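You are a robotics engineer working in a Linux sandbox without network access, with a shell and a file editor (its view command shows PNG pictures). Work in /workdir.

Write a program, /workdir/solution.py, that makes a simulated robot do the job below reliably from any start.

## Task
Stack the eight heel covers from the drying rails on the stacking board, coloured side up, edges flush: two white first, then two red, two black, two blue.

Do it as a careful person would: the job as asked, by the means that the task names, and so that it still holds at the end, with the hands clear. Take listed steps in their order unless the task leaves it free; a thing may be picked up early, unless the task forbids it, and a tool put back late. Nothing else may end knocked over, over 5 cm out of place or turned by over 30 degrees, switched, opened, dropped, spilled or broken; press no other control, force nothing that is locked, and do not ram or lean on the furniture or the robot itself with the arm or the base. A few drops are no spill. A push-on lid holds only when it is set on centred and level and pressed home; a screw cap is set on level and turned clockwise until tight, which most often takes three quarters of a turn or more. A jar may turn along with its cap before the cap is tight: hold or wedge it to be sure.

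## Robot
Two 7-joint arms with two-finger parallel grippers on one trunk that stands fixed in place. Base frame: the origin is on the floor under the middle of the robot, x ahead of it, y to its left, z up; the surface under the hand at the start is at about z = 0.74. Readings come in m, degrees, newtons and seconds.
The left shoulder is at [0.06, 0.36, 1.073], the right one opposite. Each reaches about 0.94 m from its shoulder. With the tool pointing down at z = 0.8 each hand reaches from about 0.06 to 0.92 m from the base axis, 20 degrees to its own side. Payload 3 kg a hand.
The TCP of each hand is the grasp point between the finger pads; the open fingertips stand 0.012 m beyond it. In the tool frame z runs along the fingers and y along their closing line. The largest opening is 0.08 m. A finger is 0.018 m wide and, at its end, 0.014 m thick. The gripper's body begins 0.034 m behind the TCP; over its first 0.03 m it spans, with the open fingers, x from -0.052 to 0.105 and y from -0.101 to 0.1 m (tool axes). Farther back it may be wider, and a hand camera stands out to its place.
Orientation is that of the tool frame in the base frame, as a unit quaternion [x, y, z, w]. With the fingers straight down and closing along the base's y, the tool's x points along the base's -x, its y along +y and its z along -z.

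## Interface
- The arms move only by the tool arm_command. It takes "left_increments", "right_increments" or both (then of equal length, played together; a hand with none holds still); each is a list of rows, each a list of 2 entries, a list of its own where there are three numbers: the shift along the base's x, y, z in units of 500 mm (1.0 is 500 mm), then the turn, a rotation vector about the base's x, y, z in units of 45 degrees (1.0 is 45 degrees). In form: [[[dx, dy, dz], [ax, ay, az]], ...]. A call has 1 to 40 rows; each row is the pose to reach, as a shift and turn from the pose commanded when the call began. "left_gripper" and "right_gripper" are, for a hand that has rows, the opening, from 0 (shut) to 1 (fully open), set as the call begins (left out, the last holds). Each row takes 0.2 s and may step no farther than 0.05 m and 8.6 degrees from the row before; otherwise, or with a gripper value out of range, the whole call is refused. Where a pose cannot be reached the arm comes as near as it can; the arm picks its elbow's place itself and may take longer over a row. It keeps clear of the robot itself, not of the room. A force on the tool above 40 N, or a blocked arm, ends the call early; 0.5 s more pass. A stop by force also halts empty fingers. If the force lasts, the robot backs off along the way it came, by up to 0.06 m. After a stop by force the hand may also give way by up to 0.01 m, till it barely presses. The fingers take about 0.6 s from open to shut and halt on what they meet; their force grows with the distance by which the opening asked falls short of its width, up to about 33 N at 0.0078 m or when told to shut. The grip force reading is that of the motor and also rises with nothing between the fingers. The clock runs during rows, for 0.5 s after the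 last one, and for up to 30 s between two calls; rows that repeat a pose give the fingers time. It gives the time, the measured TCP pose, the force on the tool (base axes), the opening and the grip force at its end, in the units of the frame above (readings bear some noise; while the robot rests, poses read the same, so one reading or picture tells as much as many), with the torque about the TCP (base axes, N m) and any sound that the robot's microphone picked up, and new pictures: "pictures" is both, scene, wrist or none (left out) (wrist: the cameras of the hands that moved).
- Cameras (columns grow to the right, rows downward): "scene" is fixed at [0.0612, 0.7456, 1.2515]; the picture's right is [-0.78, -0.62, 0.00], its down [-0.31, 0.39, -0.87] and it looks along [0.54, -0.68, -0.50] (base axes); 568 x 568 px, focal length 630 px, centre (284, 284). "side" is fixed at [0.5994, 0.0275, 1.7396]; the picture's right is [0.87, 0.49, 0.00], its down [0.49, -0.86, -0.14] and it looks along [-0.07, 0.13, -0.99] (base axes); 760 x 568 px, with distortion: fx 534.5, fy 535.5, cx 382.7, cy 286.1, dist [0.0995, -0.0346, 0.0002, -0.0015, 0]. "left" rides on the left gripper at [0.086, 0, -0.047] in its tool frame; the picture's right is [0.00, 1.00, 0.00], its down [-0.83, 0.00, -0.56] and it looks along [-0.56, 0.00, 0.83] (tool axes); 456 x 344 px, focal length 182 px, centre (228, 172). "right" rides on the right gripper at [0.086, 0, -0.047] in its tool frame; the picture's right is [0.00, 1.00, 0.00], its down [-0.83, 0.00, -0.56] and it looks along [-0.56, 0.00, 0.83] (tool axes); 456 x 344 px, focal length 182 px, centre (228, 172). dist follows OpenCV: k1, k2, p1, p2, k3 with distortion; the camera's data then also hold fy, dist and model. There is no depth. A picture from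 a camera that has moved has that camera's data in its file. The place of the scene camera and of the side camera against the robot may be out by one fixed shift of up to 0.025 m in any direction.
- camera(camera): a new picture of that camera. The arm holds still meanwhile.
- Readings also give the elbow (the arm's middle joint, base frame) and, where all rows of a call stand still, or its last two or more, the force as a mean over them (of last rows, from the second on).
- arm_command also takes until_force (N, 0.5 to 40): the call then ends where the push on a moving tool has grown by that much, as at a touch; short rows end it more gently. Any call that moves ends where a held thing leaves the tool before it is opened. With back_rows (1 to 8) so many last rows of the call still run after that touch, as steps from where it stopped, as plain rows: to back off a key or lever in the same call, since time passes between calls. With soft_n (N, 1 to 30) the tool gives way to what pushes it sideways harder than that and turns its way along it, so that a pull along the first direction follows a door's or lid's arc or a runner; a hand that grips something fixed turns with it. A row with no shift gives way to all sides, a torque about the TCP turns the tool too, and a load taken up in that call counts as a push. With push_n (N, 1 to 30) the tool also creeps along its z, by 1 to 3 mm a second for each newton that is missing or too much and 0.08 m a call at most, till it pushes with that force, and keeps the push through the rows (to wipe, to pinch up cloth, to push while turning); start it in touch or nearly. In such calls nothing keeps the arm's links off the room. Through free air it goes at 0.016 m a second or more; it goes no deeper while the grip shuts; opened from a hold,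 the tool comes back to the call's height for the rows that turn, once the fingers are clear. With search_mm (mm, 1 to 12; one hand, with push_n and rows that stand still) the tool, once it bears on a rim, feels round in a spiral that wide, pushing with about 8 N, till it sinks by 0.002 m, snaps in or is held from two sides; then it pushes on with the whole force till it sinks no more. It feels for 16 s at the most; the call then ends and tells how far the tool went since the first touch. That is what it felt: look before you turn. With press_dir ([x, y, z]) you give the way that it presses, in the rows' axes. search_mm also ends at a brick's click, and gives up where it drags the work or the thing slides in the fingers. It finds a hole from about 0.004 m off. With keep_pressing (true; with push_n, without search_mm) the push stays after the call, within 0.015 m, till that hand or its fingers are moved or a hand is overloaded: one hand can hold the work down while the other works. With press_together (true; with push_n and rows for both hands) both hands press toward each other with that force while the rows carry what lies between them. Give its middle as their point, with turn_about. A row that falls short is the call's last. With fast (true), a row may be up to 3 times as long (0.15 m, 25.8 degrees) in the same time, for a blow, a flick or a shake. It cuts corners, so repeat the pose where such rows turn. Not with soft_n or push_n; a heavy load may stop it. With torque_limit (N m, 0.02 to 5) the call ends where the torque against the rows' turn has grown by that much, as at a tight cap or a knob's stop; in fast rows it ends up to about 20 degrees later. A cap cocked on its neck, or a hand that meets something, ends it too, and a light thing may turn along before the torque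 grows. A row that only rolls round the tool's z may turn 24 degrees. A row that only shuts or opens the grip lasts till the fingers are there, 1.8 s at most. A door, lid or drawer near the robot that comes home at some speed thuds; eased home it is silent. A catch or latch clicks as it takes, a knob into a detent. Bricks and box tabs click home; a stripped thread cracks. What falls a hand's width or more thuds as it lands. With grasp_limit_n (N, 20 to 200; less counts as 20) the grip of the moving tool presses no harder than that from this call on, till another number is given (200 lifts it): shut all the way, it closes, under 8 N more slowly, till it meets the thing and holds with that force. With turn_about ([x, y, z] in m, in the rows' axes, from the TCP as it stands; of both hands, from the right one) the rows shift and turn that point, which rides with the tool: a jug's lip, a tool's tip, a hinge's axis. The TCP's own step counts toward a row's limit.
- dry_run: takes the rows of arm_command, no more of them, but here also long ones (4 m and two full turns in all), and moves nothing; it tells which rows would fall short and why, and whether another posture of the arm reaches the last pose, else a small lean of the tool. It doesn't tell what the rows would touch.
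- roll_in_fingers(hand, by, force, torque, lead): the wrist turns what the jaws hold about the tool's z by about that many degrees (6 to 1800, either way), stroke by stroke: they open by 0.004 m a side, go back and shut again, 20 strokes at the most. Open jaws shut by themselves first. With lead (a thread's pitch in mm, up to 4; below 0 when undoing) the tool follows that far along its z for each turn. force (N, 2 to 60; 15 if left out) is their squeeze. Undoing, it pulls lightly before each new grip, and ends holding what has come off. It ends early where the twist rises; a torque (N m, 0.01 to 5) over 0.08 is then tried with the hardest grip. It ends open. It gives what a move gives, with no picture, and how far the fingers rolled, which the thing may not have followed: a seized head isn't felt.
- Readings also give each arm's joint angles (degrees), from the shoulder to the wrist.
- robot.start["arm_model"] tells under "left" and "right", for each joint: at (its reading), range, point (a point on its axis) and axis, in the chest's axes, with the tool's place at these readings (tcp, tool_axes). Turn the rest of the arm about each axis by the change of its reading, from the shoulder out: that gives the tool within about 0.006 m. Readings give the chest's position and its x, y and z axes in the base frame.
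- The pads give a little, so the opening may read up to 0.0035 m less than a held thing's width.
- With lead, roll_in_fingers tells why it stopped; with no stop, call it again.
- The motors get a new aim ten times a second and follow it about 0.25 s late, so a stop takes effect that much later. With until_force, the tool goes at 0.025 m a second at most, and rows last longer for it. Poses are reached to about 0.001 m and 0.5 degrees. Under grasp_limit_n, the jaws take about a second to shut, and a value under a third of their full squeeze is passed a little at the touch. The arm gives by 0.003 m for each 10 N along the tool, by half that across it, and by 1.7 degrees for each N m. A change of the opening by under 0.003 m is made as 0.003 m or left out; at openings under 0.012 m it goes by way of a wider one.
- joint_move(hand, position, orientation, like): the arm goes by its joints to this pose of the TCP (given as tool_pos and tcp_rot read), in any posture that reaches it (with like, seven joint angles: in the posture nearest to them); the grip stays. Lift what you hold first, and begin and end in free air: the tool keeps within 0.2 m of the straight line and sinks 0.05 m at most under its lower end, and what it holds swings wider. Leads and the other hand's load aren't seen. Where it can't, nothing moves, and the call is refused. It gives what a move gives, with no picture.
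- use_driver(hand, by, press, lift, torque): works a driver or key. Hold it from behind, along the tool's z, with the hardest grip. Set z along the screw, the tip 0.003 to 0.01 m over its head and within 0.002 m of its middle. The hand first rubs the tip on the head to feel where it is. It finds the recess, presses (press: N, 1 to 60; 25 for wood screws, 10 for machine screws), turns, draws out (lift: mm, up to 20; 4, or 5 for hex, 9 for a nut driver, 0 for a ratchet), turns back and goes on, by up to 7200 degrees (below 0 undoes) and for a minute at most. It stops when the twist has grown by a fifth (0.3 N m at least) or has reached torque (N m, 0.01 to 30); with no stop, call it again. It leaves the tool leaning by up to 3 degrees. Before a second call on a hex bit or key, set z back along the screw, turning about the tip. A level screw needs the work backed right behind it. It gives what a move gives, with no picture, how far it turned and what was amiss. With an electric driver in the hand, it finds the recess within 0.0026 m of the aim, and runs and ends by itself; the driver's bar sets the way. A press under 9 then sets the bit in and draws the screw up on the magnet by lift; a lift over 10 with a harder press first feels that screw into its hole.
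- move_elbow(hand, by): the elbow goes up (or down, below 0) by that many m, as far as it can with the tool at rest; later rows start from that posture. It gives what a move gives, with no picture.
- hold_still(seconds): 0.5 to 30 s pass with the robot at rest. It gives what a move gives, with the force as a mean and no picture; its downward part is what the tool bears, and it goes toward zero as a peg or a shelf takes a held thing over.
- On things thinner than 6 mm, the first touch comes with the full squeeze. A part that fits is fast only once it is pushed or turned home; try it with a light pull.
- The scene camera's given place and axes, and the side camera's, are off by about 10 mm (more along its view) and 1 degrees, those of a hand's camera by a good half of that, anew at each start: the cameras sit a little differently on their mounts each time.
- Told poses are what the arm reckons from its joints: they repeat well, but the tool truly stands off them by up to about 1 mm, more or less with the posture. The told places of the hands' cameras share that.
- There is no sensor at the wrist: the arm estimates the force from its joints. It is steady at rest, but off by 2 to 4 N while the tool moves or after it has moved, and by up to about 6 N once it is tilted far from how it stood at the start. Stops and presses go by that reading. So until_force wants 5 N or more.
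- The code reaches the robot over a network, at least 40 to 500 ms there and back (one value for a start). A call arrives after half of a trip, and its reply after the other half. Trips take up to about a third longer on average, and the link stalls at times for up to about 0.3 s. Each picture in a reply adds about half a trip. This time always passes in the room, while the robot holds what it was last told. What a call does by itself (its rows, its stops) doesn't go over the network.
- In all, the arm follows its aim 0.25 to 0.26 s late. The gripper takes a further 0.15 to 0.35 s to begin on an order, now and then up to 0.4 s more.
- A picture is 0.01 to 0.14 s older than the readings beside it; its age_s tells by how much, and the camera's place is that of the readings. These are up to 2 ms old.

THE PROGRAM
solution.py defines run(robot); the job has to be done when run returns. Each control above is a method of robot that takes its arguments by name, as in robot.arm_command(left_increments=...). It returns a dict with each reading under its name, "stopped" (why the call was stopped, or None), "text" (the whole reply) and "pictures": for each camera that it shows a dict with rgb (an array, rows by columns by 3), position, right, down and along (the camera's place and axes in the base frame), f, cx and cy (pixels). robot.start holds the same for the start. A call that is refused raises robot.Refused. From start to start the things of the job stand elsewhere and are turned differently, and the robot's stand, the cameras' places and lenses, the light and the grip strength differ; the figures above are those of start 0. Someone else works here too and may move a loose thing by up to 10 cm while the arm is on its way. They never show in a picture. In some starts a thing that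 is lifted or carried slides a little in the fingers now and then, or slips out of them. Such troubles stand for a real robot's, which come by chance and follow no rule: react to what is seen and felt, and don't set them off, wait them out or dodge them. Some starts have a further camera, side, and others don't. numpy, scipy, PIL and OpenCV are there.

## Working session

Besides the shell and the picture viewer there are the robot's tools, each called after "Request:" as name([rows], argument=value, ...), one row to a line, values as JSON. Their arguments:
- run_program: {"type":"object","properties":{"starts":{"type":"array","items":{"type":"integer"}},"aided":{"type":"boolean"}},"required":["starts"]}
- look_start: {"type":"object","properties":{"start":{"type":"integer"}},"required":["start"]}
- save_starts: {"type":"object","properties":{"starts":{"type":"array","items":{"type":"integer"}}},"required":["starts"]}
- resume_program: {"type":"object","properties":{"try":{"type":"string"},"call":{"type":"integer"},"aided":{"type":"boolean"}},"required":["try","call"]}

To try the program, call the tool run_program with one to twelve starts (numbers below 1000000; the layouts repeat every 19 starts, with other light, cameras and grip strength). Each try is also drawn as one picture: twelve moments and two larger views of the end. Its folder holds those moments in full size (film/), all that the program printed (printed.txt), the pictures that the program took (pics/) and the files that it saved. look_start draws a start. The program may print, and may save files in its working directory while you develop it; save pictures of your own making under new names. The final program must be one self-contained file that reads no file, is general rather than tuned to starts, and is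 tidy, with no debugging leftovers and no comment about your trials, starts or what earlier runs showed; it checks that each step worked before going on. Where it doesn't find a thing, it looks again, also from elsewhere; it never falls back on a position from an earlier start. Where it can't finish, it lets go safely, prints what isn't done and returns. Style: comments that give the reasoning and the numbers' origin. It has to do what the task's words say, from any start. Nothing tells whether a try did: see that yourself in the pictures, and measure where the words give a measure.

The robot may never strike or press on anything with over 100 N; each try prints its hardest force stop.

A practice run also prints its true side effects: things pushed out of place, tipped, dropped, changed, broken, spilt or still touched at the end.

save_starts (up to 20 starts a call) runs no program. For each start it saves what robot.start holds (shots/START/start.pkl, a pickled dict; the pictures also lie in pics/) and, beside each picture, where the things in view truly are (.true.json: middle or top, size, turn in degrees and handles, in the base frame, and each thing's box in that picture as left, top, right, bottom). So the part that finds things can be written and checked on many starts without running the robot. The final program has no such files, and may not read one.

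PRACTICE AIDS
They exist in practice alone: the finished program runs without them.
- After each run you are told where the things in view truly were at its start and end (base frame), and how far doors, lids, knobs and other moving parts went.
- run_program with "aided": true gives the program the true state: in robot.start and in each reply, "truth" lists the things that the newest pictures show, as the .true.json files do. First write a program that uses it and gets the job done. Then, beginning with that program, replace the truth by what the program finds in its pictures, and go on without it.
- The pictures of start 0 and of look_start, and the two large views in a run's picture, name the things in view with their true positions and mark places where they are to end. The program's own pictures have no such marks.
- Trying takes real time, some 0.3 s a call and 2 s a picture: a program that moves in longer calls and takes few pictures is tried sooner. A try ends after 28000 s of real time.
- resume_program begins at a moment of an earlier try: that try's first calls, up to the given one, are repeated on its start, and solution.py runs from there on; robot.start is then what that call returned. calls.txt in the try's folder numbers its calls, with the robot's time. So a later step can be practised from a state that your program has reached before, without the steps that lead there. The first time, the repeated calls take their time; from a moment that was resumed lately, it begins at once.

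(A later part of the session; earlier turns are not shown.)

```bash
cd /workdir && ls && sed -n 1,330p main.py
```

```text
a.png
arm.py
b.png
ba.pkl
ba.py
blue.npy
dev.py
ds.py
e2.py
e3.py
e4.py
e5.py
ev.py
held2.pkl
held3.pkl
heldviews.pkl
lg.py
lib0.py
m_left.png
m_right.png
m_scene.png
main.py
main_v1.py
main_v2.py
main_v3.py
mk.sh
mm.py
mont.py
pics
runs
shape0.py
shots
solution.py
stackviews.pkl
start0
summ.py
t1.py
t10.py
t11.py
t12.py
t13.py
t14.py
t15.py
t16.py
t17.py
t18.py
t19.py
t2.py
t20.py
t21.py
t22.py
t3.py
t4.py
t5.py
t6.py
t7.py
t8.py
t9.py
t_col.py
t_hand.py
t_search.py
tail.py
tr.py
v.png
vis.py
x1.py
x2.py
x3.py
z1.png
zres.py
"""Stack the eight heel covers on the outline that is drawn on the stacking board.

Each hand serves the rack on its own side and finds everything with its own camera, which it first
calibrates on the drawn outline. It takes a cover by the edges of its waist, sees that the cover sits
right in its fingers and that the stack has not been moved, lays the cover on top and checks the result.
After any mishap the cover goes back onto the rails and is taken afresh.
"""
from dataclasses import dataclass

import cv2
import numpy as np
from scipy.interpolate import CubicSpline
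from scipy.ndimage import gaussian_filter1d
from scipy.optimize import least_squares
from scipy.spatial.transform import Rotation as Rot

ORDER = ["white", "white", "red", "red", "black", "black", "blue", "blue"]
MM = 0.001

# Heights of the three surfaces and the sizes of the things, as measured on the workplace.
BENCH, BOARD, RAILS = 0.740, 0.755, 0.770
LEATHER = 1.03 * MM                  # what one cover adds to the stack
BOARD_HALF = np.array([0.095, 0.060])
BOARD_MIDDLE = np.array([0, -0.0073])  # in the frame of the drawn outline

TIP = 0.012                          # the fingertips stand this far beyond the TCP
CLEAR = 1.9 * MM                     # the arm misses a height by up to 1 mm, and a fingertip drags what it bears on
EYE = 0.054                          # with the TCP this high over a cover, all of it shows clear of the fingers
ABOVE_RAILS = RAILS + TIP + 0.010    # the empty hand clears the racks
CARRY = RAILS + 0.045                # a held cover clears the racks even where its tips hang down

# Openings. The waist is about 39 mm wide between the fingers.
OPEN = 0.050                         # fits between the neighbours on the rails, which are 78 mm apart
GRIP = 0.0365                        # arches the leather a little, which keeps its tips up; it springs back flat
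DEPTH = 3.5 * MM                     # how far the fingertips reach below a cover's face when they take it
SPRING = 0.3 * MM                    # as it springs flat, it shifts by this much toward its hollow edge

OVERTURN = 1.033                     # held leather turns this much farther than the wrist
FLUSH = 3.5 * MM                     # at a cover's very tips; laying and measuring scatter by up to 2 mm each there
NEAR = 0.015                         # two sightings this close together are of the same cover
TOUCH = 7                            # N, clear of the error of the force reading


class Trouble(Exception):
    """The job cannot go on."""


# ---------------------------------------------------------------------------------------------
# The shape of a cover

def cover_outline():
    """Points and outward normals of a cover's edge, measured in mm from close pictures.

    The cover's own frame: x along its length, y toward the bulging edge, origin in
    the middle of the waist, where the fingers take it.
    """
    def arc(x, y, at):
        curve = CubicSpline(np.r_[-np.array(x[:0:-1]), x], np.r_[y[:0:-1], y])
        return np.c_[at, curve(at)]

    outer = arc([0, 12, 24, 36, 48, 60, 71], [19.1, 18.2, 15.0, 10.1, 3.5, -4.8, -14.2],
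                np.linspace(1.2, 69.0, 26))
    end = [[70.4, -19.5], [69.7, -21.6], [68.8, -23.5], [66.6, -25.9], [63.3, -27.6], [60.0, -29.5],
           [58.4, -31.5]]
    inner = arc([0, 9, 18, 28, 38, 48, 57], [-18.4, -19.2, -21.1, -23.8, -27.3, -31.0, -33.5],
                np.linspace(55.0, 1.2, 20))
    points = np.vstack([outer, end, inner])
    along = np.vstack([np.gradient(np.array(part), axis=0) for part in (outer, end, inner)])
    normals = along[:, ::-1] * [-1, 1] / np.linalg.norm(along, axis=1, keepdims=True)
    return np.vstack([points, points[::-1] * [-1, 1]]) * MM, np.vstack([normals, normals[::-1] * [-1, 1]])


EDGE, NORMAL = cover_outline()
INSIDE = np.array([[x, y - 0.0056 * x * x] for x in np.linspace(-54, 54, 19) for y in (-8, 0, 8)]) * MM

# A pose is [x, y, yaw, z, pitch, roll, droop]: the last three are the slopes along and
# across the cover and how far its tips hang down.
X, Y, YAW, Z, PITCH, ROLL, DROOP = range(7)

# How far each entry of a pose may plausibly be off a guess.
LYING = [0.005, 0.005, 0.10, 0.002, 0.01, 0.01, 0.001]
STRAYED = [0.005, 0.005, 0.10, 0.008, 0.10, 0.10, 0.004]
STACKED = [0.005, 0.005, 0.10, 1e-6, 1e-6, 1e-6, 1e-6]
HELD = [0.004, 0.004, 0.06, 0.0015, 0.025, 0.035, 0.001]

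# How a held cover's pose differs from a flat one's: squeezed, its waist either sags or humps up.
BENDS = np.array([[0, 0, 0, 0.0005, 0, -0.075, 0.002], [0, 0, 0, 0.007, 0, 0.15, 0.007]])


def flat_pose(x, y, yaw, z):
    return np.array([x, y, yaw, z, 0.0, 0.0, 0.0])


def turn2(angle):
    return np.array([[np.cos(angle), -np.sin(angle)], [np.sin(angle), np.cos(angle)]])


def wrap(angle):
    return (angle + np.pi) % (2 * np.pi) - np.pi


def place_points(pose, points):
    """Base-frame places of points given in the cover's own frame."""
    u, v = points.T
    z = pose[Z] + pose[PITCH] * u + pose[ROLL] * v - pose[DROOP] * (u / 0.071) ** 2
    flat = points * np.sqrt(np.clip(1 - pose[[PITCH, ROLL]] ** 2, 0.1, 1))
    return np.c_[flat @ turn2(pose[YAW]).T + pose[:2], z]


def point_of(pose, x, y):
    return pose[:2] + turn2(pose[YAW]) @ [x, y]


def mismatch(a, b):
    """How far the edge of a cover at pose a lies from that at pose b at most, seen from above."""
    return np.linalg.norm(EDGE @ (turn2(a[YAW]) - turn2(b[YAW])).T + a[:2] - b[:2], axis=1).max()


# ---------------------------------------------------------------------------------------------
# Finding that shape in a picture

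class View:
    """A picture of a hand camera, freed of its colour cast, with the true pose of that camera."""

    def __init__(self, reply, side, mount, cast):
        picture = reply["pictures"][side]
        self.rgb = (picture["rgb"] / cast).astype(np.float32)
        self.f = np.array([picture["f"], picture.get("fy", picture["f"])])
        self.centre = np.array([picture["cx"], picture["cy"]]) - 0.5  # pixel middles count from 0
        self.told_place = np.array(picture["position"])
        self.told_axes = Rot.from_matrix(np.array([picture[k] for k in ("right", "down", "along")]).T)
        self.tcp = np.array(reply[side + "_tool_pos"])
        self.set_mount(mount)
        self.clear = self.finger_mask(Rot.from_quat(reply[side + "_tcp_rot"]), reply[side + "_finger_gap"])
        # The grey bench fills most of the upper two thirds and serves as the measure of brightness.
        upper = self.rgb[:len(self.rgb) * 2 // 3:4, ::4].reshape(-1, 3)
        greyness = upper.min(1) / (upper.max(1) + 1)
        self.grey = np.median(upper[greyness >= min(0.75, np.percentile(greyness, 80)), 1])

    def set_mount(self, mount):
        """mount: the shift and the rotation vector by which the camera sits off, in its own axes."""
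        self.place = self.told_place + self.told_axes.apply(mount[:3])
        self.axes = (self.told_axes * Rot.from_rotvec(mount[3:])).as_matrix()

    def project(self, points):
        seen = (points - self.place) @ self.axes
        return seen[..., :2] / np.maximum(seen[..., 2:], 0.005) * self.f + self.centre

    def finger_mask(self, tool, gap):
        """1 where the picture shows the room, 0 on the fingers and at the picture's rim."""
        mask = np.zeros(self.rgb.shape[:2], np.uint8)
        mask[2:-2, 2:-2] = 1
        for sign in (-1, 1):
            for z0, z1, outer in ((0.013, -0.011, 0.015), (-0.010, -0.04, 0.030)):  # pad, then shank
                corners = [[x, sign * (gap / 2 + y), z] for x in (-0.011, 0.011)
                           for z, ys in ((z0, (-0.002, 0.015)), (z1, (-0.002, outer))) for y in ys]
                pixels = self.project(self.tcp + tool.apply(corners))
                cv2.fillConvexPoly(mask, cv2.convexHull(np.round(pixels).astype(np.int32)), 0)
        return mask

    def sample(self, pixels, image=None, how=cv2.INTER_CUBIC):
        pixels = np.clip(np.atleast_3d(pixels.T).T, -9999, 9999).astype(np.float32)
        return cv2.remap(self.rgb if image is None else image, pixels[..., 0], pixels[..., 1], how)

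    def shows(self, pixels):
        return self.sample(pixels, self.clear, cv2.INTER_NEAREST) > 0

    def colours(self, points):
        """The names of the colours at those points that are in view. A cover's tan back counts as wood.

        The limits lie midway between wood or grey and the palest sheen on red or blue leather; the 8 keeps
        grain in dark places out. White is told from black by the brightest quarter, since the hand casts a shade.
        """
        pixels = self.project(points)
        r, g, b = self.sample(pixels).reshape(-1, 3)[self.shows(pixels).ravel()].T
        neutral = "white" if (g > 0.87 * self.grey).sum() > len(g) / 4 else "black"
        return np.select([r > 1.45 * g + 8, b > 1.22 * r + 8, r > 1.18 * b + 8], ["red", "blue", "wood"], neutral)

    def overlaps(self, pose, behind):
        """Which edge points of a cover show against the face of another one."""
        contour = self.project(place_points(behind, EDGE)).astype(np.float32)
        return np.array([cv2.pointPolygonTest(contour, (x, y), True) > 1
                         for x, y in self.project(place_points(pose, EDGE))])


def colour_cast(view):
    """The tint that light and camera give to the grey bench, from a view high over its middle."""
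    xs, ys = np.meshgrid(np.linspace(-0.06, 0.10, 30), np.linspace(-0.22, 0.22, 80))
    pixels = view.project(np.dstack([xs + view.tcp[0], ys + view.tcp[1], np.full_like(xs, BENCH)]))
    r, g, b = view.sample(pixels)[view.shows(pixels)].T + 1
    # Board and rails may fill half of that patch, and all of them lie on the warm side.
    return np.array([np.percentile(r / g, 30), 1, np.percentile(b / g, 70)])


def face_colour(view, pose):
    """The colour that fills a contour, or None if none does."""
    names, counts = np.unique(view.colours(place_points(pose, INSIDE)), return_counts=True)
    if counts.sum() < len(INSIDE) / 3 or counts.max() < 0.8 * counts.sum():
        return None
    return str(names[counts.argmax()])


def board_around(view, pose, margin):
    """Whether the board lies, to within margin, where it would with the drawn outline at this pose."""
    half, steps = BOARD_HALF - margin, np.linspace(-1, 1, 15)
    sides = [np.c_[steps, np.full(15, s)] for s in (-1, 1)] + [np.c_[np.full(15, s), steps] for s in (-1, 1)]
    level = flat_pose(*pose[:4])
    seen = [view.colours(place_points(level, side * half + BOARD_MIDDLE)) for side in sides]
    # The stack or a stray cover may hide a part of a side; bare bench along a side means that the board is off.
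    shares = [np.mean(names == "wood") for names in seen if len(names) > 3]
    return len(shares) > 2 and min(shares) > 0.45 and np.mean(shares) > 0.8


def sticks_out(view, top, board):
    """Whether anything but bare board shows around the stack, just clear of its sides and of the drawn line.

    Seen slantwise the stack hides a part of the board, so a place counts only if it is covered at both heights.
    """
    rings = [place_points(level, EDGE + NORMAL * 3.5 * MM) for level in (top, board)]
    seen = np.all([view.shows(view.project(ring)).ravel() for ring in rings], axis=0)
    return np.all([view.colours(ring[seen]) != "wood" for ring in rings], axis=0).sum() > 2


def search(view, z, centre, half, most=8):
    """Rough poses of the cover-shaped contours at height z within half of centre, best first.

    Only the direction of edges counts, so any colour on any ground is found, the drawn line too.
    """
    cell, radius = 1.5 * MM, 0.075
    xs, ys = (np.arange(c - h - radius, c + h + radius, cell) for c, h in zip(centre, half))
    grid = np.meshgrid(xs, ys)
    pixels = view.project(np.dstack([*grid, np.full_like(grid[0], z)]))
    top = cv2.GaussianBlur(np.log(view.sample(pixels, how=cv2.INTER_LINEAR) + 20), (0, 0), 0.7)
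    gx, gy = cv2.Sobel(top, cv2.CV_32F, 1, 0) / 8, cv2.Sobel(top, cv2.CV_32F, 0, 1) / 8
    xx, yy, xy = (cv2.GaussianBlur(m.sum(2), (0, 0), 0.8) for m in (gx * gx, gy * gy, gx * gy))
    weight = cv2.erode(view.shows(pixels).astype(np.uint8), np.ones((5, 5), np.uint8)) / (xx + yy + 0.03 ** 2)
    field = [cv2.GaussianBlur(m * weight, (0, 0), 1.0) for m in (xx - yy, 2 * xy)]  # doubled edge angle
    best, best_yaw = np.full(weight.shape, -1.0, np.float32), np.zeros(weight.shape)
    r = int(radius / cell) + 1
    for yaw in np.radians(np.arange(0, 360, 3)):
        col, row = (np.round(EDGE @ turn2(yaw).T / cell).astype(int) + r).T
        doubled = 2 * (np.arctan2(NORMAL[:, 1], NORMAL[:, 0]) + yaw)
        score = 0
        for part, wanted in zip(field, (np.cos(doubled), np.sin(doubled))):
            kernel = np.zeros((2 * r + 1, 2 * r + 1), np.float32)
            np.add.at(kernel, (row, col), wanted / len(EDGE))
            score = score + cv2.filter2D(part, -1, kernel, borderType=cv2.BORDER_CONSTANT)
        best_yaw[score > best] = yaw
        best = np.maximum(best, score)
    best[:r - 1], best[1 - r:], best[:, :r - 1], best[:, 1 - r:] = -1, -1, -1, -1
    found = []
    while len(found) < most and best.max() > 0.25:  # a whole contour scores 0.5 to 1
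        row, col = np.unravel_index(best.argmax(), best.shape)
        found.append(flat_pose(xs[col], ys[row], wrap(best_yaw[row, col]), z))
        cv2.circle(best, (int(col), int(row)), int(0.02 / cell), -1, -1)
    return found


def find_edges(view, pose, colour, reach):
    """Where the edge (for "wood": the drawn line) lies within reach pixels of where the pose puts it.

    Gives for each outline point whether it was seen, its pixel and the edge's normal there.
    """
    at = view.project(place_points(pose, EDGE))
    ahead = view.project(place_points(pose, EDGE + NORMAL[:, ::-1] * [-1e-4, 1e-4])) - at
    outward = view.project(place_points(pose, EDGE + NORMAL * 1e-4)) - at
    normal = ahead[:, ::-1] * [-1, 1] / (np.linalg.norm(ahead, axis=1, keepdims=True) + 1e-12)
    normal *= np.sign((normal * outward).sum(1, keepdims=True))
    step = 0.25
    offsets = np.arange(-reach - 2, reach + 2.01, step)
    pixels = at[:, None] + offsets[None, :, None] * normal[:, None]
    tangent = normal[:, None, ::-1] * [-1, 1]
    profile = sum(view.sample(pixels + k * tangent) for k in (-1, 0, 1)) / 3  # averaged against grain
    r, g, b = np.moveaxis(profile, 2, 0)
    if colour == "wood":
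        strength = gaussian_filter1d(r + g, 4, axis=1, order=2) * 3
    elif colour == "black":
        # Any change of colour counts, but less so once the way out has crossed something bright.
        brighter = r + g + b - np.median((r + g + b)[:, :6], axis=1, keepdims=True)
        strength = np.linalg.norm(gaussian_filter1d(profile, 3, axis=1, order=1), axis=2)
        strength /= 1 + (np.maximum.accumulate(brighter, 1) / 150) ** 2
    else:
        # Each measure is high on that leather, and low on wood, bench and the other leathers.
        measure = {"red": r - g - np.abs(g - b), "blue": b - (r + g) / 2, "white": b}[colour]
        strength = -gaussian_filter1d(measure, 3, axis=1, order=1)
    strength[:, :7] = strength[:, -7:] = 0
    rows = np.arange(len(at))
    k = (strength * np.exp(-0.5 * (offsets / reach) ** 2)).argmax(1).clip(2, len(offsets) - 3)
    for _ in range(2):  # climb to the very peak, which the weighting shifts a little
        k = (k + np.argmax([strength[rows, k + d] for d in (-1, 0, 1)], axis=0) - 1).clip(2, len(offsets) - 3)
    left, peak, right = (strength[rows, k + d] for d in (-1, 0, 1))
    offset = offsets[k] + step * np.clip(0.5 * (left - right) / np.minimum(left - 2 * peak + right, -1e-9), -1, 1)
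    seen = view.shows(pixels[:, ::4]).all(1) & (peak > 0.7) & (np.abs(offset) < reach)
    return seen, at + offset[:, None] * normal, normal


def edge_errors(view, pose, seen, pixels, normals):
    return ((view.project(place_points(pose, EDGE[seen])) - pixels[seen]) * normals[seen]).sum(1)


def fit(view, guess, colour, spread, reaches=(12, 7, 4, 2.5, 2), under=None):
    """Refine a pose on the picture's edges. Gives it and the share of the outline that agrees within a pixel.

    under: the pose of a cover of the same colour beneath it, against which no edge can show.
    """
    spread = np.r_[spread, 0.3]  # the last unknown: by how many pixels glare swells the contour
    shift, pose = np.zeros(8), guess

    def errors(s):
        return edge_errors(view, guess + (s * spread)[:7], seen, pixels, normals) + s[7] * spread[7]

    def residuals(s):
        e = errors(s) / max(0.3, reach / 6)
        return np.r_[np.sign(e) * np.sqrt(np.log1p(e * e)), s]  # Cauchy loss: stray edges count little

    for reach in reaches:
        hidden = np.zeros(len(EDGE), bool) if under is None else view.overlaps(pose, under)
        seen, pixels, normals = find_edges(view, pose, colour, reach)
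        seen &= ~hidden
        if seen.sum() < 20:
            return guess, 0.0
        shift = least_squares(residuals, shift, method="lm", x_scale=1.0, max_nfev=200).x
        pose = guess + (shift * spread)[:7]
    return pose, float((np.abs(errors(shift)) < 1.0).sum() / (~hidden).sum())


def best_fit(view, guess, colour, spread):
    """The pose of a contour of that colour that lies within 4 cm of the guess, or None."""
    def tried(start):
        pose, share = fit(view, start, colour, spread)
```

```bash
cd /workdir && sed -n 330,860p main.py
```

```text
        pose, share = fit(view, start, colour, spread)
        return share * (face_colour(view, pose) == colour), pose

    fits = [tried(guess)]
    if fits[0][0] < 0.85:
        fits += [tried(rough) for rough in search(view, guess[Z], guess[:2], (0.04, 0.04), 4)]
    share, pose = max(fits, key=lambda f: f[0])
    return pose if share > 0.65 else None


def contours(view, heights, spread):
    """Colour and pose of every cover, and of the drawn outline, that a view from high up shows."""
    fits = []
    for z in heights:
        for rough in search(view, z, view.tcp[:2] + [0.04, 0], (0.16, 0.24), 12):
            colour = face_colour(view, rough)
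            if colour:
                pose, share = fit(view, rough, colour, spread, (5, 3, 2, 2))
                if share > 0.65 and face_colour(view, pose) == colour:
                    fits.append((share, colour, pose))
    found = []
    for _, colour, pose in sorted(fits, key=lambda f: -f[0]):
        # From so high up, one contour also fits tolerably at other heights along the line of sight.
        middle = view.project(pose[[X, Y, Z]])
        if all(colour != c or np.linalg.norm(view.project(p[[X, Y, Z]]) - middle) > 12 for c, p in found):
            found.append((colour, pose))
    return found


def calibrate(views, guess):
    """A camera's true mount, from views of the drawn outline, whose height is known.

    Gives the mount and the outline's pose, or None if the views do not agree.
    """
    spread = np.array([0.006] * 3 + [0.012] * 3)  # about what the mounts are said to be off
    # First fit each view on its own, since the told camera poses are too far off for a joint start.
    edges = []
    for view in views:
        fits = [fit(view, rough, "wood", [0.01, 0.01, 0.1, 0.01, 0.02, 0.02, 1e-6], (9, 6, 4, 2.5))
                for rough in search(view, guess[Z], guess[:2], (0.03, 0.03), 4)]
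        if not fits:
            return None
        edges.append(find_edges(view, max(fits, key=lambda f: f[1])[0], "wood", 2))

    def errors(x):
        for view in views:
            view.set_mount(x[:6] * spread)
        pose = guess + np.r_[x[6:9] * 0.01, np.zeros(4)]
        return pose, [edge_errors(view, pose, *e) for view, e in zip(views, edges)]

    x = least_squares(lambda x: np.r_[np.concatenate(errors(x)[1]) / 0.4, x[:6]], np.zeros(9), loss="soft_l1").x
    pose, left_over = errors(x)
    if min((np.abs(e) < 1.0).sum() for e in left_over) < 0.7 * len(EDGE):
        return None
    return x[:6] * spread, pose


# ---------------------------------------------------------------------------------------------
# Moving a hand

def pointing_down(yaw):
    return Rot.from_euler("z", yaw) * Rot.from_quat([0, 1, 0, 0])


class Hand:
    """One arm, always with its fingers straight down, and its camera."""

    def __init__(self, robot, side):
        self.robot, self.side = robot, side
        self.sign = 1 if side == "left" else -1
        self.mount, self.cast = np.zeros(6), np.ones(3)
        self.target = None  # the drawn outline in this hand's own reckoning, which is good to about 1 mm only
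        self.reply = robot.start
        self.yaw = 0.0      # not wrapped: it also tells which way round the wrist is wound
        self.take_measured_pose()

    @property
    def measured(self):
        return np.array(self.reply[self.side + "_tool_pos"])

    @property
    def measured_turn(self):
        return Rot.from_quat(self.reply[self.side + "_tcp_rot"])

    def take_measured_pose(self):
        self.place, self.turn = self.measured, self.measured_turn
        self.yaw += (self.turn * pointing_down(self.yaw).inv()).as_rotvec()[2]

    def yaw_along(self, pose, turn=0.0):
        """A wrist angle that lines the hand up with a cover, either way round, and leaves room for a turn.

        The right wrist goes from about -65 to 200 degrees, the left one is its mirror image.
        """
        lowest = np.radians(-65) + max(0, self.sign * turn)
        return -self.sign * ((-self.sign * pose[YAW] - lowest) % np.pi + lowest)

    def send(self, places, turns, gap=None, **options):
        """Play rows given as poses in the base frame."""
        options[self.side + "_increments"] = [
            [((p - self.place) / 0.5).tolist(), ((r * self.turn.inv()).as_rotvec(degrees=True) / 45).tolist()]
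            for p, r in zip(places, turns)]
        if gap is not None:
            options[self.side + "_gripper"] = gap / 0.08
        self.reply = self.robot.arm_command(**options)
        self.place, self.turn = places[-1], turns[-1]

    def move(self, xy, z, yaw=None, step=0.035, rest=0, **options):
        """Go in a straight line, easing in and out. Tells whether the hand got there."""
        place, yaw = np.array([xy[0], xy[1], z]), self.yaw if yaw is None else yaw
        for _ in range(2):
            start, start_yaw = self.place, self.yaw
            lean = (self.turn * pointing_down(start_yaw).inv()).as_rotvec()
            # The eased path is up to pi/2 times as fast as its mean; a row may turn by 8.6 degrees.
            count = max(np.linalg.norm(place - start) / step,
                        (abs(yaw - start_yaw) + np.linalg.norm(lean)) / np.radians(8))
            count = max(1, int(np.ceil(count * np.pi / 2)))
            shares = np.r_[0.5 - 0.5 * np.cos(np.pi * np.arange(1, count + 1) / count), np.ones(rest)]
            for part in np.array_split(shares, int(np.ceil(len(shares) / 40))):
                yaws = start_yaw + part * (yaw - start_yaw)
                self.send([start + s * (place - start) for s in part],
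                          [Rot.from_rotvec(lean * (1 - s)) * pointing_down(a) for s, a in zip(part, yaws)], **options)
                self.yaw = yaws[-1]
                if self.reply["stopped"]:
                    self.take_measured_pose()  # after a stop, the robot counts from where it is
                    return False
            if np.linalg.norm(self.measured - place) < 1.5 * MM and \
                    (self.measured_turn * self.turn.inv()).magnitude() < np.radians(1.2):
                return True
            self.take_measured_pose()
        return False

    def settle(self, xy, z):
        """Reach a height more exactly than the arm does by itself, by aiming off by what it misses."""
        aim = z + 0.5 * MM
        for _ in range(6):
            self.move(xy, aim, step=0.004, rest=2)
            if abs(self.measured[2] - z) < 0.15 * MM:
                return
            aim -= 0.7 * (self.measured[2] - z)

    def set_gap(self, gap):
        self.send([self.place], [self.turn], gap)

    def rise(self, z=CARRY):
        if self.place[2] < z:
            self.move(self.place, z, step=0.012)

    def feel_height(self, pose, gap):
        """The height of the surface under the fingertips, by touch."""
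        self.move(pose, pose[Z] + TIP + 0.008, self.yaw_along(pose), gap=gap)
        self.move(pose, pose[Z] + TIP - 0.005, step=0.001, until_force=TOUCH)
        height = self.measured[2] - TIP
        self.rise()
        return height

    def look(self, xy, z, yaw=None, **options):
        """A picture from rest; the rows that stand still let the picture's age do no harm."""
        self.move(xy, z, yaw, rest=2, pictures="wrist", **options)
        if self.side not in self.reply["pictures"]:
            self.reply = self.robot.camera(camera=self.side)
        return View(self.reply, self.side, self.mount, self.cast)

    def look_at(self, pose, turn=0.0, **options):
        """The view from straight above. Picking and laying both go by it, so its errors cancel."""
        return self.look(pose, pose[Z] + EYE, self.yaw_along(pose, turn), **options)

    def park(self):
        """Up and out to its own side, clear of the racks and of the other hand's work."""
        self.rise()
        self.move([0.42, self.sign * 0.46], 0.97, 0.0)


# ---------------------------------------------------------------------------------------------
# The job

@dataclass(eq=False)
class Cover:
    colour: str
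    pose: np.ndarray   # where it was last seen
    rest: np.ndarray   # where it can be put down: the last place where it lay across the rails
    slack: float = 3 * MM  # how far off it may seem to sit in the fingers; well held, it reads up to 2.5 mm


class Job:
    def __init__(self, robot):
        self.right, self.left = Hand(robot, "right"), Hand(robot, "left")
        self.active = None   # the one hand that is over the work
        self.loose = []      # the covers found that are not yet on the stack
        self.stacked = 0
        self.held = None
        self.grip_yaw = 0.0  # the wrist's angle when the held cover was picked

    def do(self):
        self.right.park()
        self.left.park()
        for hand in (self.left, self.right):
            self.get_ready(hand)
            self.survey(hand, self.rack_views(hand)[:1], on_rails=True)
        while self.stacked < len(ORDER):
            for hand in (self.right, self.left):
                self.survey(hand, self.rack_views(hand))
            due = [cover for cover in self.loose if cover.colour == ORDER[self.stacked]]
            if not due:
                raise Trouble(f"no {ORDER[self.stacked]} cover is to be found")
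            # Of two covers of a colour, the one that spares a change of hands goes first.
            self.stack(min(due, key=lambda cover: self.hand_for(cover) is not self.active))

    def use(self, hand):
        if self.active not in (None, hand):
            self.active.park()
        self.active = hand

    def hand_for(self, cover):
        return self.left if cover.rest[Y] > self.left.target[Y] else self.right

    def missing(self):
        """The colours of the covers that are neither on the stack nor known to lie elsewhere."""
        wanted = ORDER[self.stacked:]
        for cover in self.loose:
            wanted.remove(cover.colour)
        return wanted

    def layer(self, hand, count):
        """The pose of the top face of a stack of so many covers."""
        return flat_pose(*hand.target[:3], hand.target[Z] + count * LEATHER)

    @property
    def top_colour(self):
        return ORDER[self.stacked - 1] if self.stacked else "wood"

    def over_stack(self, pose):
        """Whether fingers that take a cover at this pose could touch the stack or its place."""
        face = place_points(self.layer(self.active, 0), INSIDE)[:, :2]
        return np.linalg.norm(face - pose[:2], axis=1).min() < 0.04

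    def on_top(self, pose):
        """Whether a cover lies roughly where it belongs."""
        return mismatch(pose, self.active.target) < NEAR

    def across_rails(self, pose):
        return abs(pose[Z] - RAILS - LEATHER) < 0.004 and abs(np.sin(pose[YAW])) < 0.35 and not self.over_stack(pose)

    # Finding the board and the covers

    def find_stack(self, hand):
        """Colour and rough pose of the stack or the bare outline: the contour with the board around it."""
        self.use(hand)
        hand.rise()
        known = [(h.target[:2], 0.92) for h in (hand, self.left) if h.target is not None][:1]
        for xy, z in known + [([x, y], 0.98) for y in (0.03, -0.10, 0.16) for x in (0.47, 0.57, 0.38)]:
            view = hand.look(xy, z, 0.0, gap=OPEN)
            for colour, pose in contours(view, [BOARD + self.stacked * LEATHER], STRAYED):
                if board_around(view, flat_pose(*pose[:3], pose[Z] - self.stacked * LEATHER), 0.008):
                    return colour, pose
        raise Trouble("the stacking board is not to be seen")

    def get_ready(self, hand):
        """Feel the board's height, calibrate the hand's camera on the outline and take its pose."""
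        self.use(hand)
        hand.cast = colour_cast(hand.look([0.47, 0.03], 0.98, 0.0))
        for _ in range(3):
            pose = flat_pose(*self.find_stack(hand)[1][:3], BOARD)
            first = hand.look(pose, 0.90, 0.0)
            rough = search(first, BOARD, pose[:2], (0.03, 0.03), 1)
            if not rough:
                continue
            pose = rough[0]
            pose[Z] = hand.feel_height(pose, OPEN)
            if abs(pose[Z] - BOARD) > 0.003:
                continue
            # Shifts and turns to both sides tell the camera's place from its tilt.
            views = [hand.look(pose[:2] + shift, BOARD + height, np.radians(yaw), gap=0.08)
                     for shift, height, yaw in (([0.01, 0.04], 0.055, 0), ([-0.02, 0.01], 0.065, 55),
                                                ([-0.02, -0.01], 0.065, -55), ([0.01, -0.04], 0.055, 0))]
            result = calibrate([first] + views, pose)
            if result:
                hand.mount, hand.target = result
                if self.aim(hand, "wood", hand.target):
                    return
        raise Trouble(f"the {hand.side} camera could not be calibrated")

    def aim(self, hand, colour, rough):
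        """Take the stack's exact pose as this hand's target. Tells whether it was seen."""
        for _ in range(3):
            guess = flat_pose(*rough[:3], hand.target[Z] + self.stacked * LEATHER)
            rough = best_fit(hand.look_at(guess, gap=OPEN), guess, colour, STACKED)
            if rough is None:
                return False
            if mismatch(rough, guess) < 0.005:
                hand.target[:3] = rough[:3]
                return True
        return False

    def aim_anew(self, hand):
        """Find the stack again after it has been moved."""
        for _ in range(3):
            if self.aim(hand, *self.find_stack(hand)):
                return
        raise Trouble("the stack is not to be made out")

    def rack_views(self, hand):
        """Where to look from for this hand's covers. A rack reaches to about 0.4 m beside the board."""
        x, y = hand.target[:2]
        return [[min(x + dx, 0.62), y + hand.sign * dy] for dy in (0.27, 0.10, 0.38) for dx in (-0.03, -0.14, 0.05)]

    def survey(self, hand, places, on_rails=False):
        """Look from high up, from one place after the other, for as long as covers are missing."""
        def is_new(cover):
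            known = [c.pose for c in self.loose if c.colour == cover.colour] + [hand.target]
            return cover.colour in self.missing() and all(mismatch(cover.pose, p) > NEAR for p in known)

        heights, spread = ([RAILS + LEATHER], LYING) if on_rails else ([RAILS + LEATHER, BOARD, BENCH], STRAYED)
        for xy in places:
            if not self.missing():
                return
            self.use(hand)
            hand.rise()
            for colour, pose in contours(hand.look(xy, 0.98, 0.0, gap=OPEN), heights, spread):
                cover = Cover(colour, pose, pose)
                # From so high up a shadow may pass for a cover, so what lies in an odd place gets a close look.
                if is_new(cover) and (on_rails or self.locate(hand, cover) and is_new(cover)):
                    self.loose.append(cover)

    def look_for(self, hand, cover):
        """Find a cover that is not where it was last seen."""
        others = [c for c in self.loose if c is not cover]
        self.loose = list(others)
        self.survey(hand, sorted(self.rack_views(hand), key=lambda xy: np.linalg.norm(xy - cover.pose[:2])))
        found = [c for c in self.loose if c not in others and c.colour == cover.colour]
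        if found:
            cover.pose = found[0].pose
            self.loose.remove(found[0])
        else:
            # It may have fallen right onto the stack, where only the height tells it from one of its own colour.
            cover.pose = self.layer(hand, self.stacked + 1)
            if hand.feel_height(cover.pose, gap=0.0) < cover.pose[Z] - LEATHER / 3:
                raise Trouble(f"a {cover.colour} cover is lost")
        self.loose.append(cover)

    def locate(self, hand, cover):
        """Bring the hand over a cover and take its exact pose. Tells whether it was there."""
        hand.rise()
        for _ in range(3):
            guess, spread = cover.pose.copy(), STRAYED
            if self.across_rails(guess):
                guess[Z:], spread = (hand.target[Z] + RAILS - BOARD + LEATHER, 0, 0, 1.5 * MM), LYING  # its tips droop
            elif self.on_top(guess):
                guess[Z:], spread = self.layer(hand, self.stacked + 1)[Z:], STACKED
            pose = best_fit(hand.look_at(guess, gap=OPEN), guess, cover.colour, spread)
            if pose is None:
                return False
            cover.pose = pose
            if mismatch(pose, guess) < 0.009:
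                if self.across_rails(pose):
                    cover.rest = pose
                return True
        return False

    # Handling one cover

    def stack(self, cover):
        """Get one cover onto the stack. After any mishap it is looked for and taken up afresh."""
        hand = self.hand_for(cover)
        self.use(hand)
        for _ in range(14):
            laid = self.on_top(cover.pose)
            if laid and self.lies_flush(hand, cover):
                self.loose.remove(cover)
                self.stacked += 1
                return
            if not self.locate(hand, cover):
                self.look_for(hand, cover)
                if not laid:  # askew on its own colour it can only be felt, and the fingers centre it
                    continue
            turn, direct = self.next_turn(hand, cover)
            if self.pick(hand, cover, turn):
                (self.lay if direct else self.put_back)(hand, turn)
        raise Trouble(f"a {cover.colour} cover could not be stacked")

    def next_turn(self, hand, cover):
        """By how much to turn a cover next, and whether it can then go straight onto the stack.

        Turned by more than a quarter turn, the leather twists in the fingers and cannot be laid exactly.
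        So it is first hung on the rails the other way round and picked afresh, as is one that has strayed.
        """
        needed = wrap(hand.target[YAW] - cover.pose[YAW])
        if self.across_rails(cover.rest) and not self.across_rails(cover.pose):
            return wrap(2 * (cover.rest[YAW] - cover.pose[YAW])) / 2, False
        if abs(needed) <= np.pi / 2:
            return needed, True
        return (-hand.sign * np.pi if self.across_rails(cover.pose) else np.sign(needed) * np.pi / 2), False

    def grip(self, hand, pose, turn):
        """Shut the fingers on the edges of a cover's waist."""
        top, yaw = self.layer(hand, self.stacked), hand.yaw_along(pose, turn)
        if self.stacked and self.over_stack(pose):
            # The fingertips stay just above the stack, or they would take that along.
            hand.move(pose, top[Z] + TIP + 0.010, yaw, step=0.015, gap=OPEN + 0.006)
            hand.settle(pose, top[Z] + TIP + LEATHER / 3)
            return hand.set_gap(GRIP)
        # On the rails they go a little below the cover's face; elsewhere they bear lightly on what it lies on.
        depth = DEPTH if pose[Z] > RAILS - 0.003 else 0.010
        for along in (0, 0.012, -0.012):  # where a finger lands on something, there may be room beside that
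            spot = point_of(pose, along, 0)
            free = hand.move(spot, pose[Z] + TIP - depth, yaw, step=0.012, rest=2, until_force=TOUCH)
            if hand.measured[2] - TIP < pose[Z] + 0.004:
                if not free:
                    hand.move(hand.measured, hand.measured[2] - 0.5 * MM)
                return hand.set_gap(GRIP)
            hand.rise()
        raise Trouble("the fingers find no room beside a cover")

    def pick(self, hand, cover, turn):
        """Take a cover and lift it. Tells whether it is held."""
        pose = cover.pose
        self.grip(hand, pose, turn)
        self.held, self.grip_yaw = cover, hand.yaw
        if not self.still_held(hand, hand.look(hand.place, CARRY, step=0.012)):
            self.put_back(hand, 0.0 if self.across_rails(pose) else turn)
        return self.held is not None

    def still_held(self, hand, view):
        """Whether the cover is in the fingers and has not slid.

        Neither the opening nor the grip force tells whether such soft leather is held.
        """
        cover = self.held
        yaw = cover.pose[YAW] + (hand.yaw - self.grip_yaw) * OVERTURN
        guess = flat_pose(*view.tcp[:2], yaw, view.tcp[2] - TIP)
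        pose, share = max((fit(view, guess + bend, cover.colour, HELD, (12, 7, 4, 2.5), self.twin(hand, cover))
                           for bend in BENDS), key=lambda f: f[1])
        # The fingers and the picture's rim hide two fifths of the edge.
        if share < 0.28 or face_colour(view, pose) != cover.colour:
            return False
        if mismatch(pose, guess) > cover.slack:
            cover.slack += 0.5 * MM  # what comes back at every pick is no slide but the way this piece bends
            return False
        return True

    def twin(self, hand, cover):
        """The pose of the stack's top face if it has this cover's colour."""
        return self.layer(hand, self.stacked) if cover.colour == self.top_colour else None

    def put_back(self, hand, turn=0.0):
        """Lay the held cover on its resting place, turned by so much from how it was picked."""
        cover = self.held
        hand.rise()
        hand.move(cover.rest, CARRY, self.grip_yaw + turn / OVERTURN)
        hand.move(cover.rest, cover.rest[Z] + TIP + (-DEPTH if self.across_rails(cover.rest) else CLEAR),
                  step=0.012, rest=1)
        hand.set_gap(OPEN)
        self.held = None
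        cover.pose = flat_pose(*cover.rest[:2], wrap(cover.pose[YAW] + turn), cover.rest[Z])

    def lay(self, hand, turn):
        """Carry the held cover to the stack and lay it on top. If anything is amiss, it is put back."""
        cover, top = self.held, self.layer(hand, self.stacked)
        # From beside the stack, where the held cover does not hide it, see that it has not been moved.
        # That side is the one away from the wall, unless both are much the same.
        beside = turn2(top[YAW]) @ [0, 0.07]
        beside *= -np.sign(beside[0]) if abs(beside[0]) > 0.015 else hand.sign * np.sign(beside[1])
        view = hand.look(top[:2] + beside, CARRY, self.grip_yaw + turn / OVERTURN)
        if not self.still_held(hand, view):
            return self.put_back(hand)
        pose, share = fit(view, top, self.top_colour, STACKED, (7, 4, 2.5, 2))
        if share < 0.45 or mismatch(pose, top) > 0.005:  # seen so slantwise, its sides are worth up to 4 mm
            self.put_back(hand)
            return self.aim_anew(hand)
        if not (self.still_held(hand, hand.look(top, CARRY)) and self.lower(hand, top)):
            return self.put_back(hand)
        hand.set_gap(OPEN)
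        self.held = None
        cover.pose = self.layer(hand, self.stacked + 1)

    def lower(self, hand, top):
        """Bring the held cover down onto the stack. Tells whether all went well.

        A slide is far easier to mend while the cover is still held, so there is a last look just short of the
        stack. From there the hand aims off by what it has missed so far.
        """
        xy, z = point_of(top, 0, SPRING), top[Z] + TIP + CLEAR
        return self.still_held(hand, hand.look(xy, z + 0.010, step=0.012)) and \
            hand.move(2 * xy - hand.measured[:2], z, step=0.006, rest=2)

    def lies_flush(self, hand, cover):
        """Whether the cover lies on the stack and flush with it."""
        wanted = self.layer(hand, self.stacked + 1)
        hand.rise(ABOVE_RAILS)
        # The stack's own sides and the drawn line can mislead one view, so a fault has to show from three.
        for aside in (0, 0.015, -0.015):
            view = hand.look(point_of(wanted, 0, aside), wanted[Z] + EYE, hand.yaw_along(wanted), gap=OPEN)
            if not board_around(view, hand.target, 0.006):
                self.aim_anew(hand)
                self.look_for(hand, cover)
                return False
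            # On a cover of its own colour the fit may take that one's edge, so the board all round counts too.
            pose, share = fit(view, wanted, cover.colour, STACKED)
            if share > 0.6 and face_colour(view, pose) == cover.colour and mismatch(pose, wanted) < FLUSH \
                    and not sticks_out(view, wanted, hand.target):
                return True
        return False

    def clear_hands(self):
        if self.held:
            self.put_back(self.active)
        if self.active:
            self.active.park()


def run(robot):
    job = Job(robot)
    try:
        job.do()
        print("All eight covers are stacked.")
    except (Trouble, robot.Refused) as why:
        print(f"Not done ({why}). Still to be stacked: {', '.join(ORDER[job.stacked:])}.")
    job.clear_hands()
```

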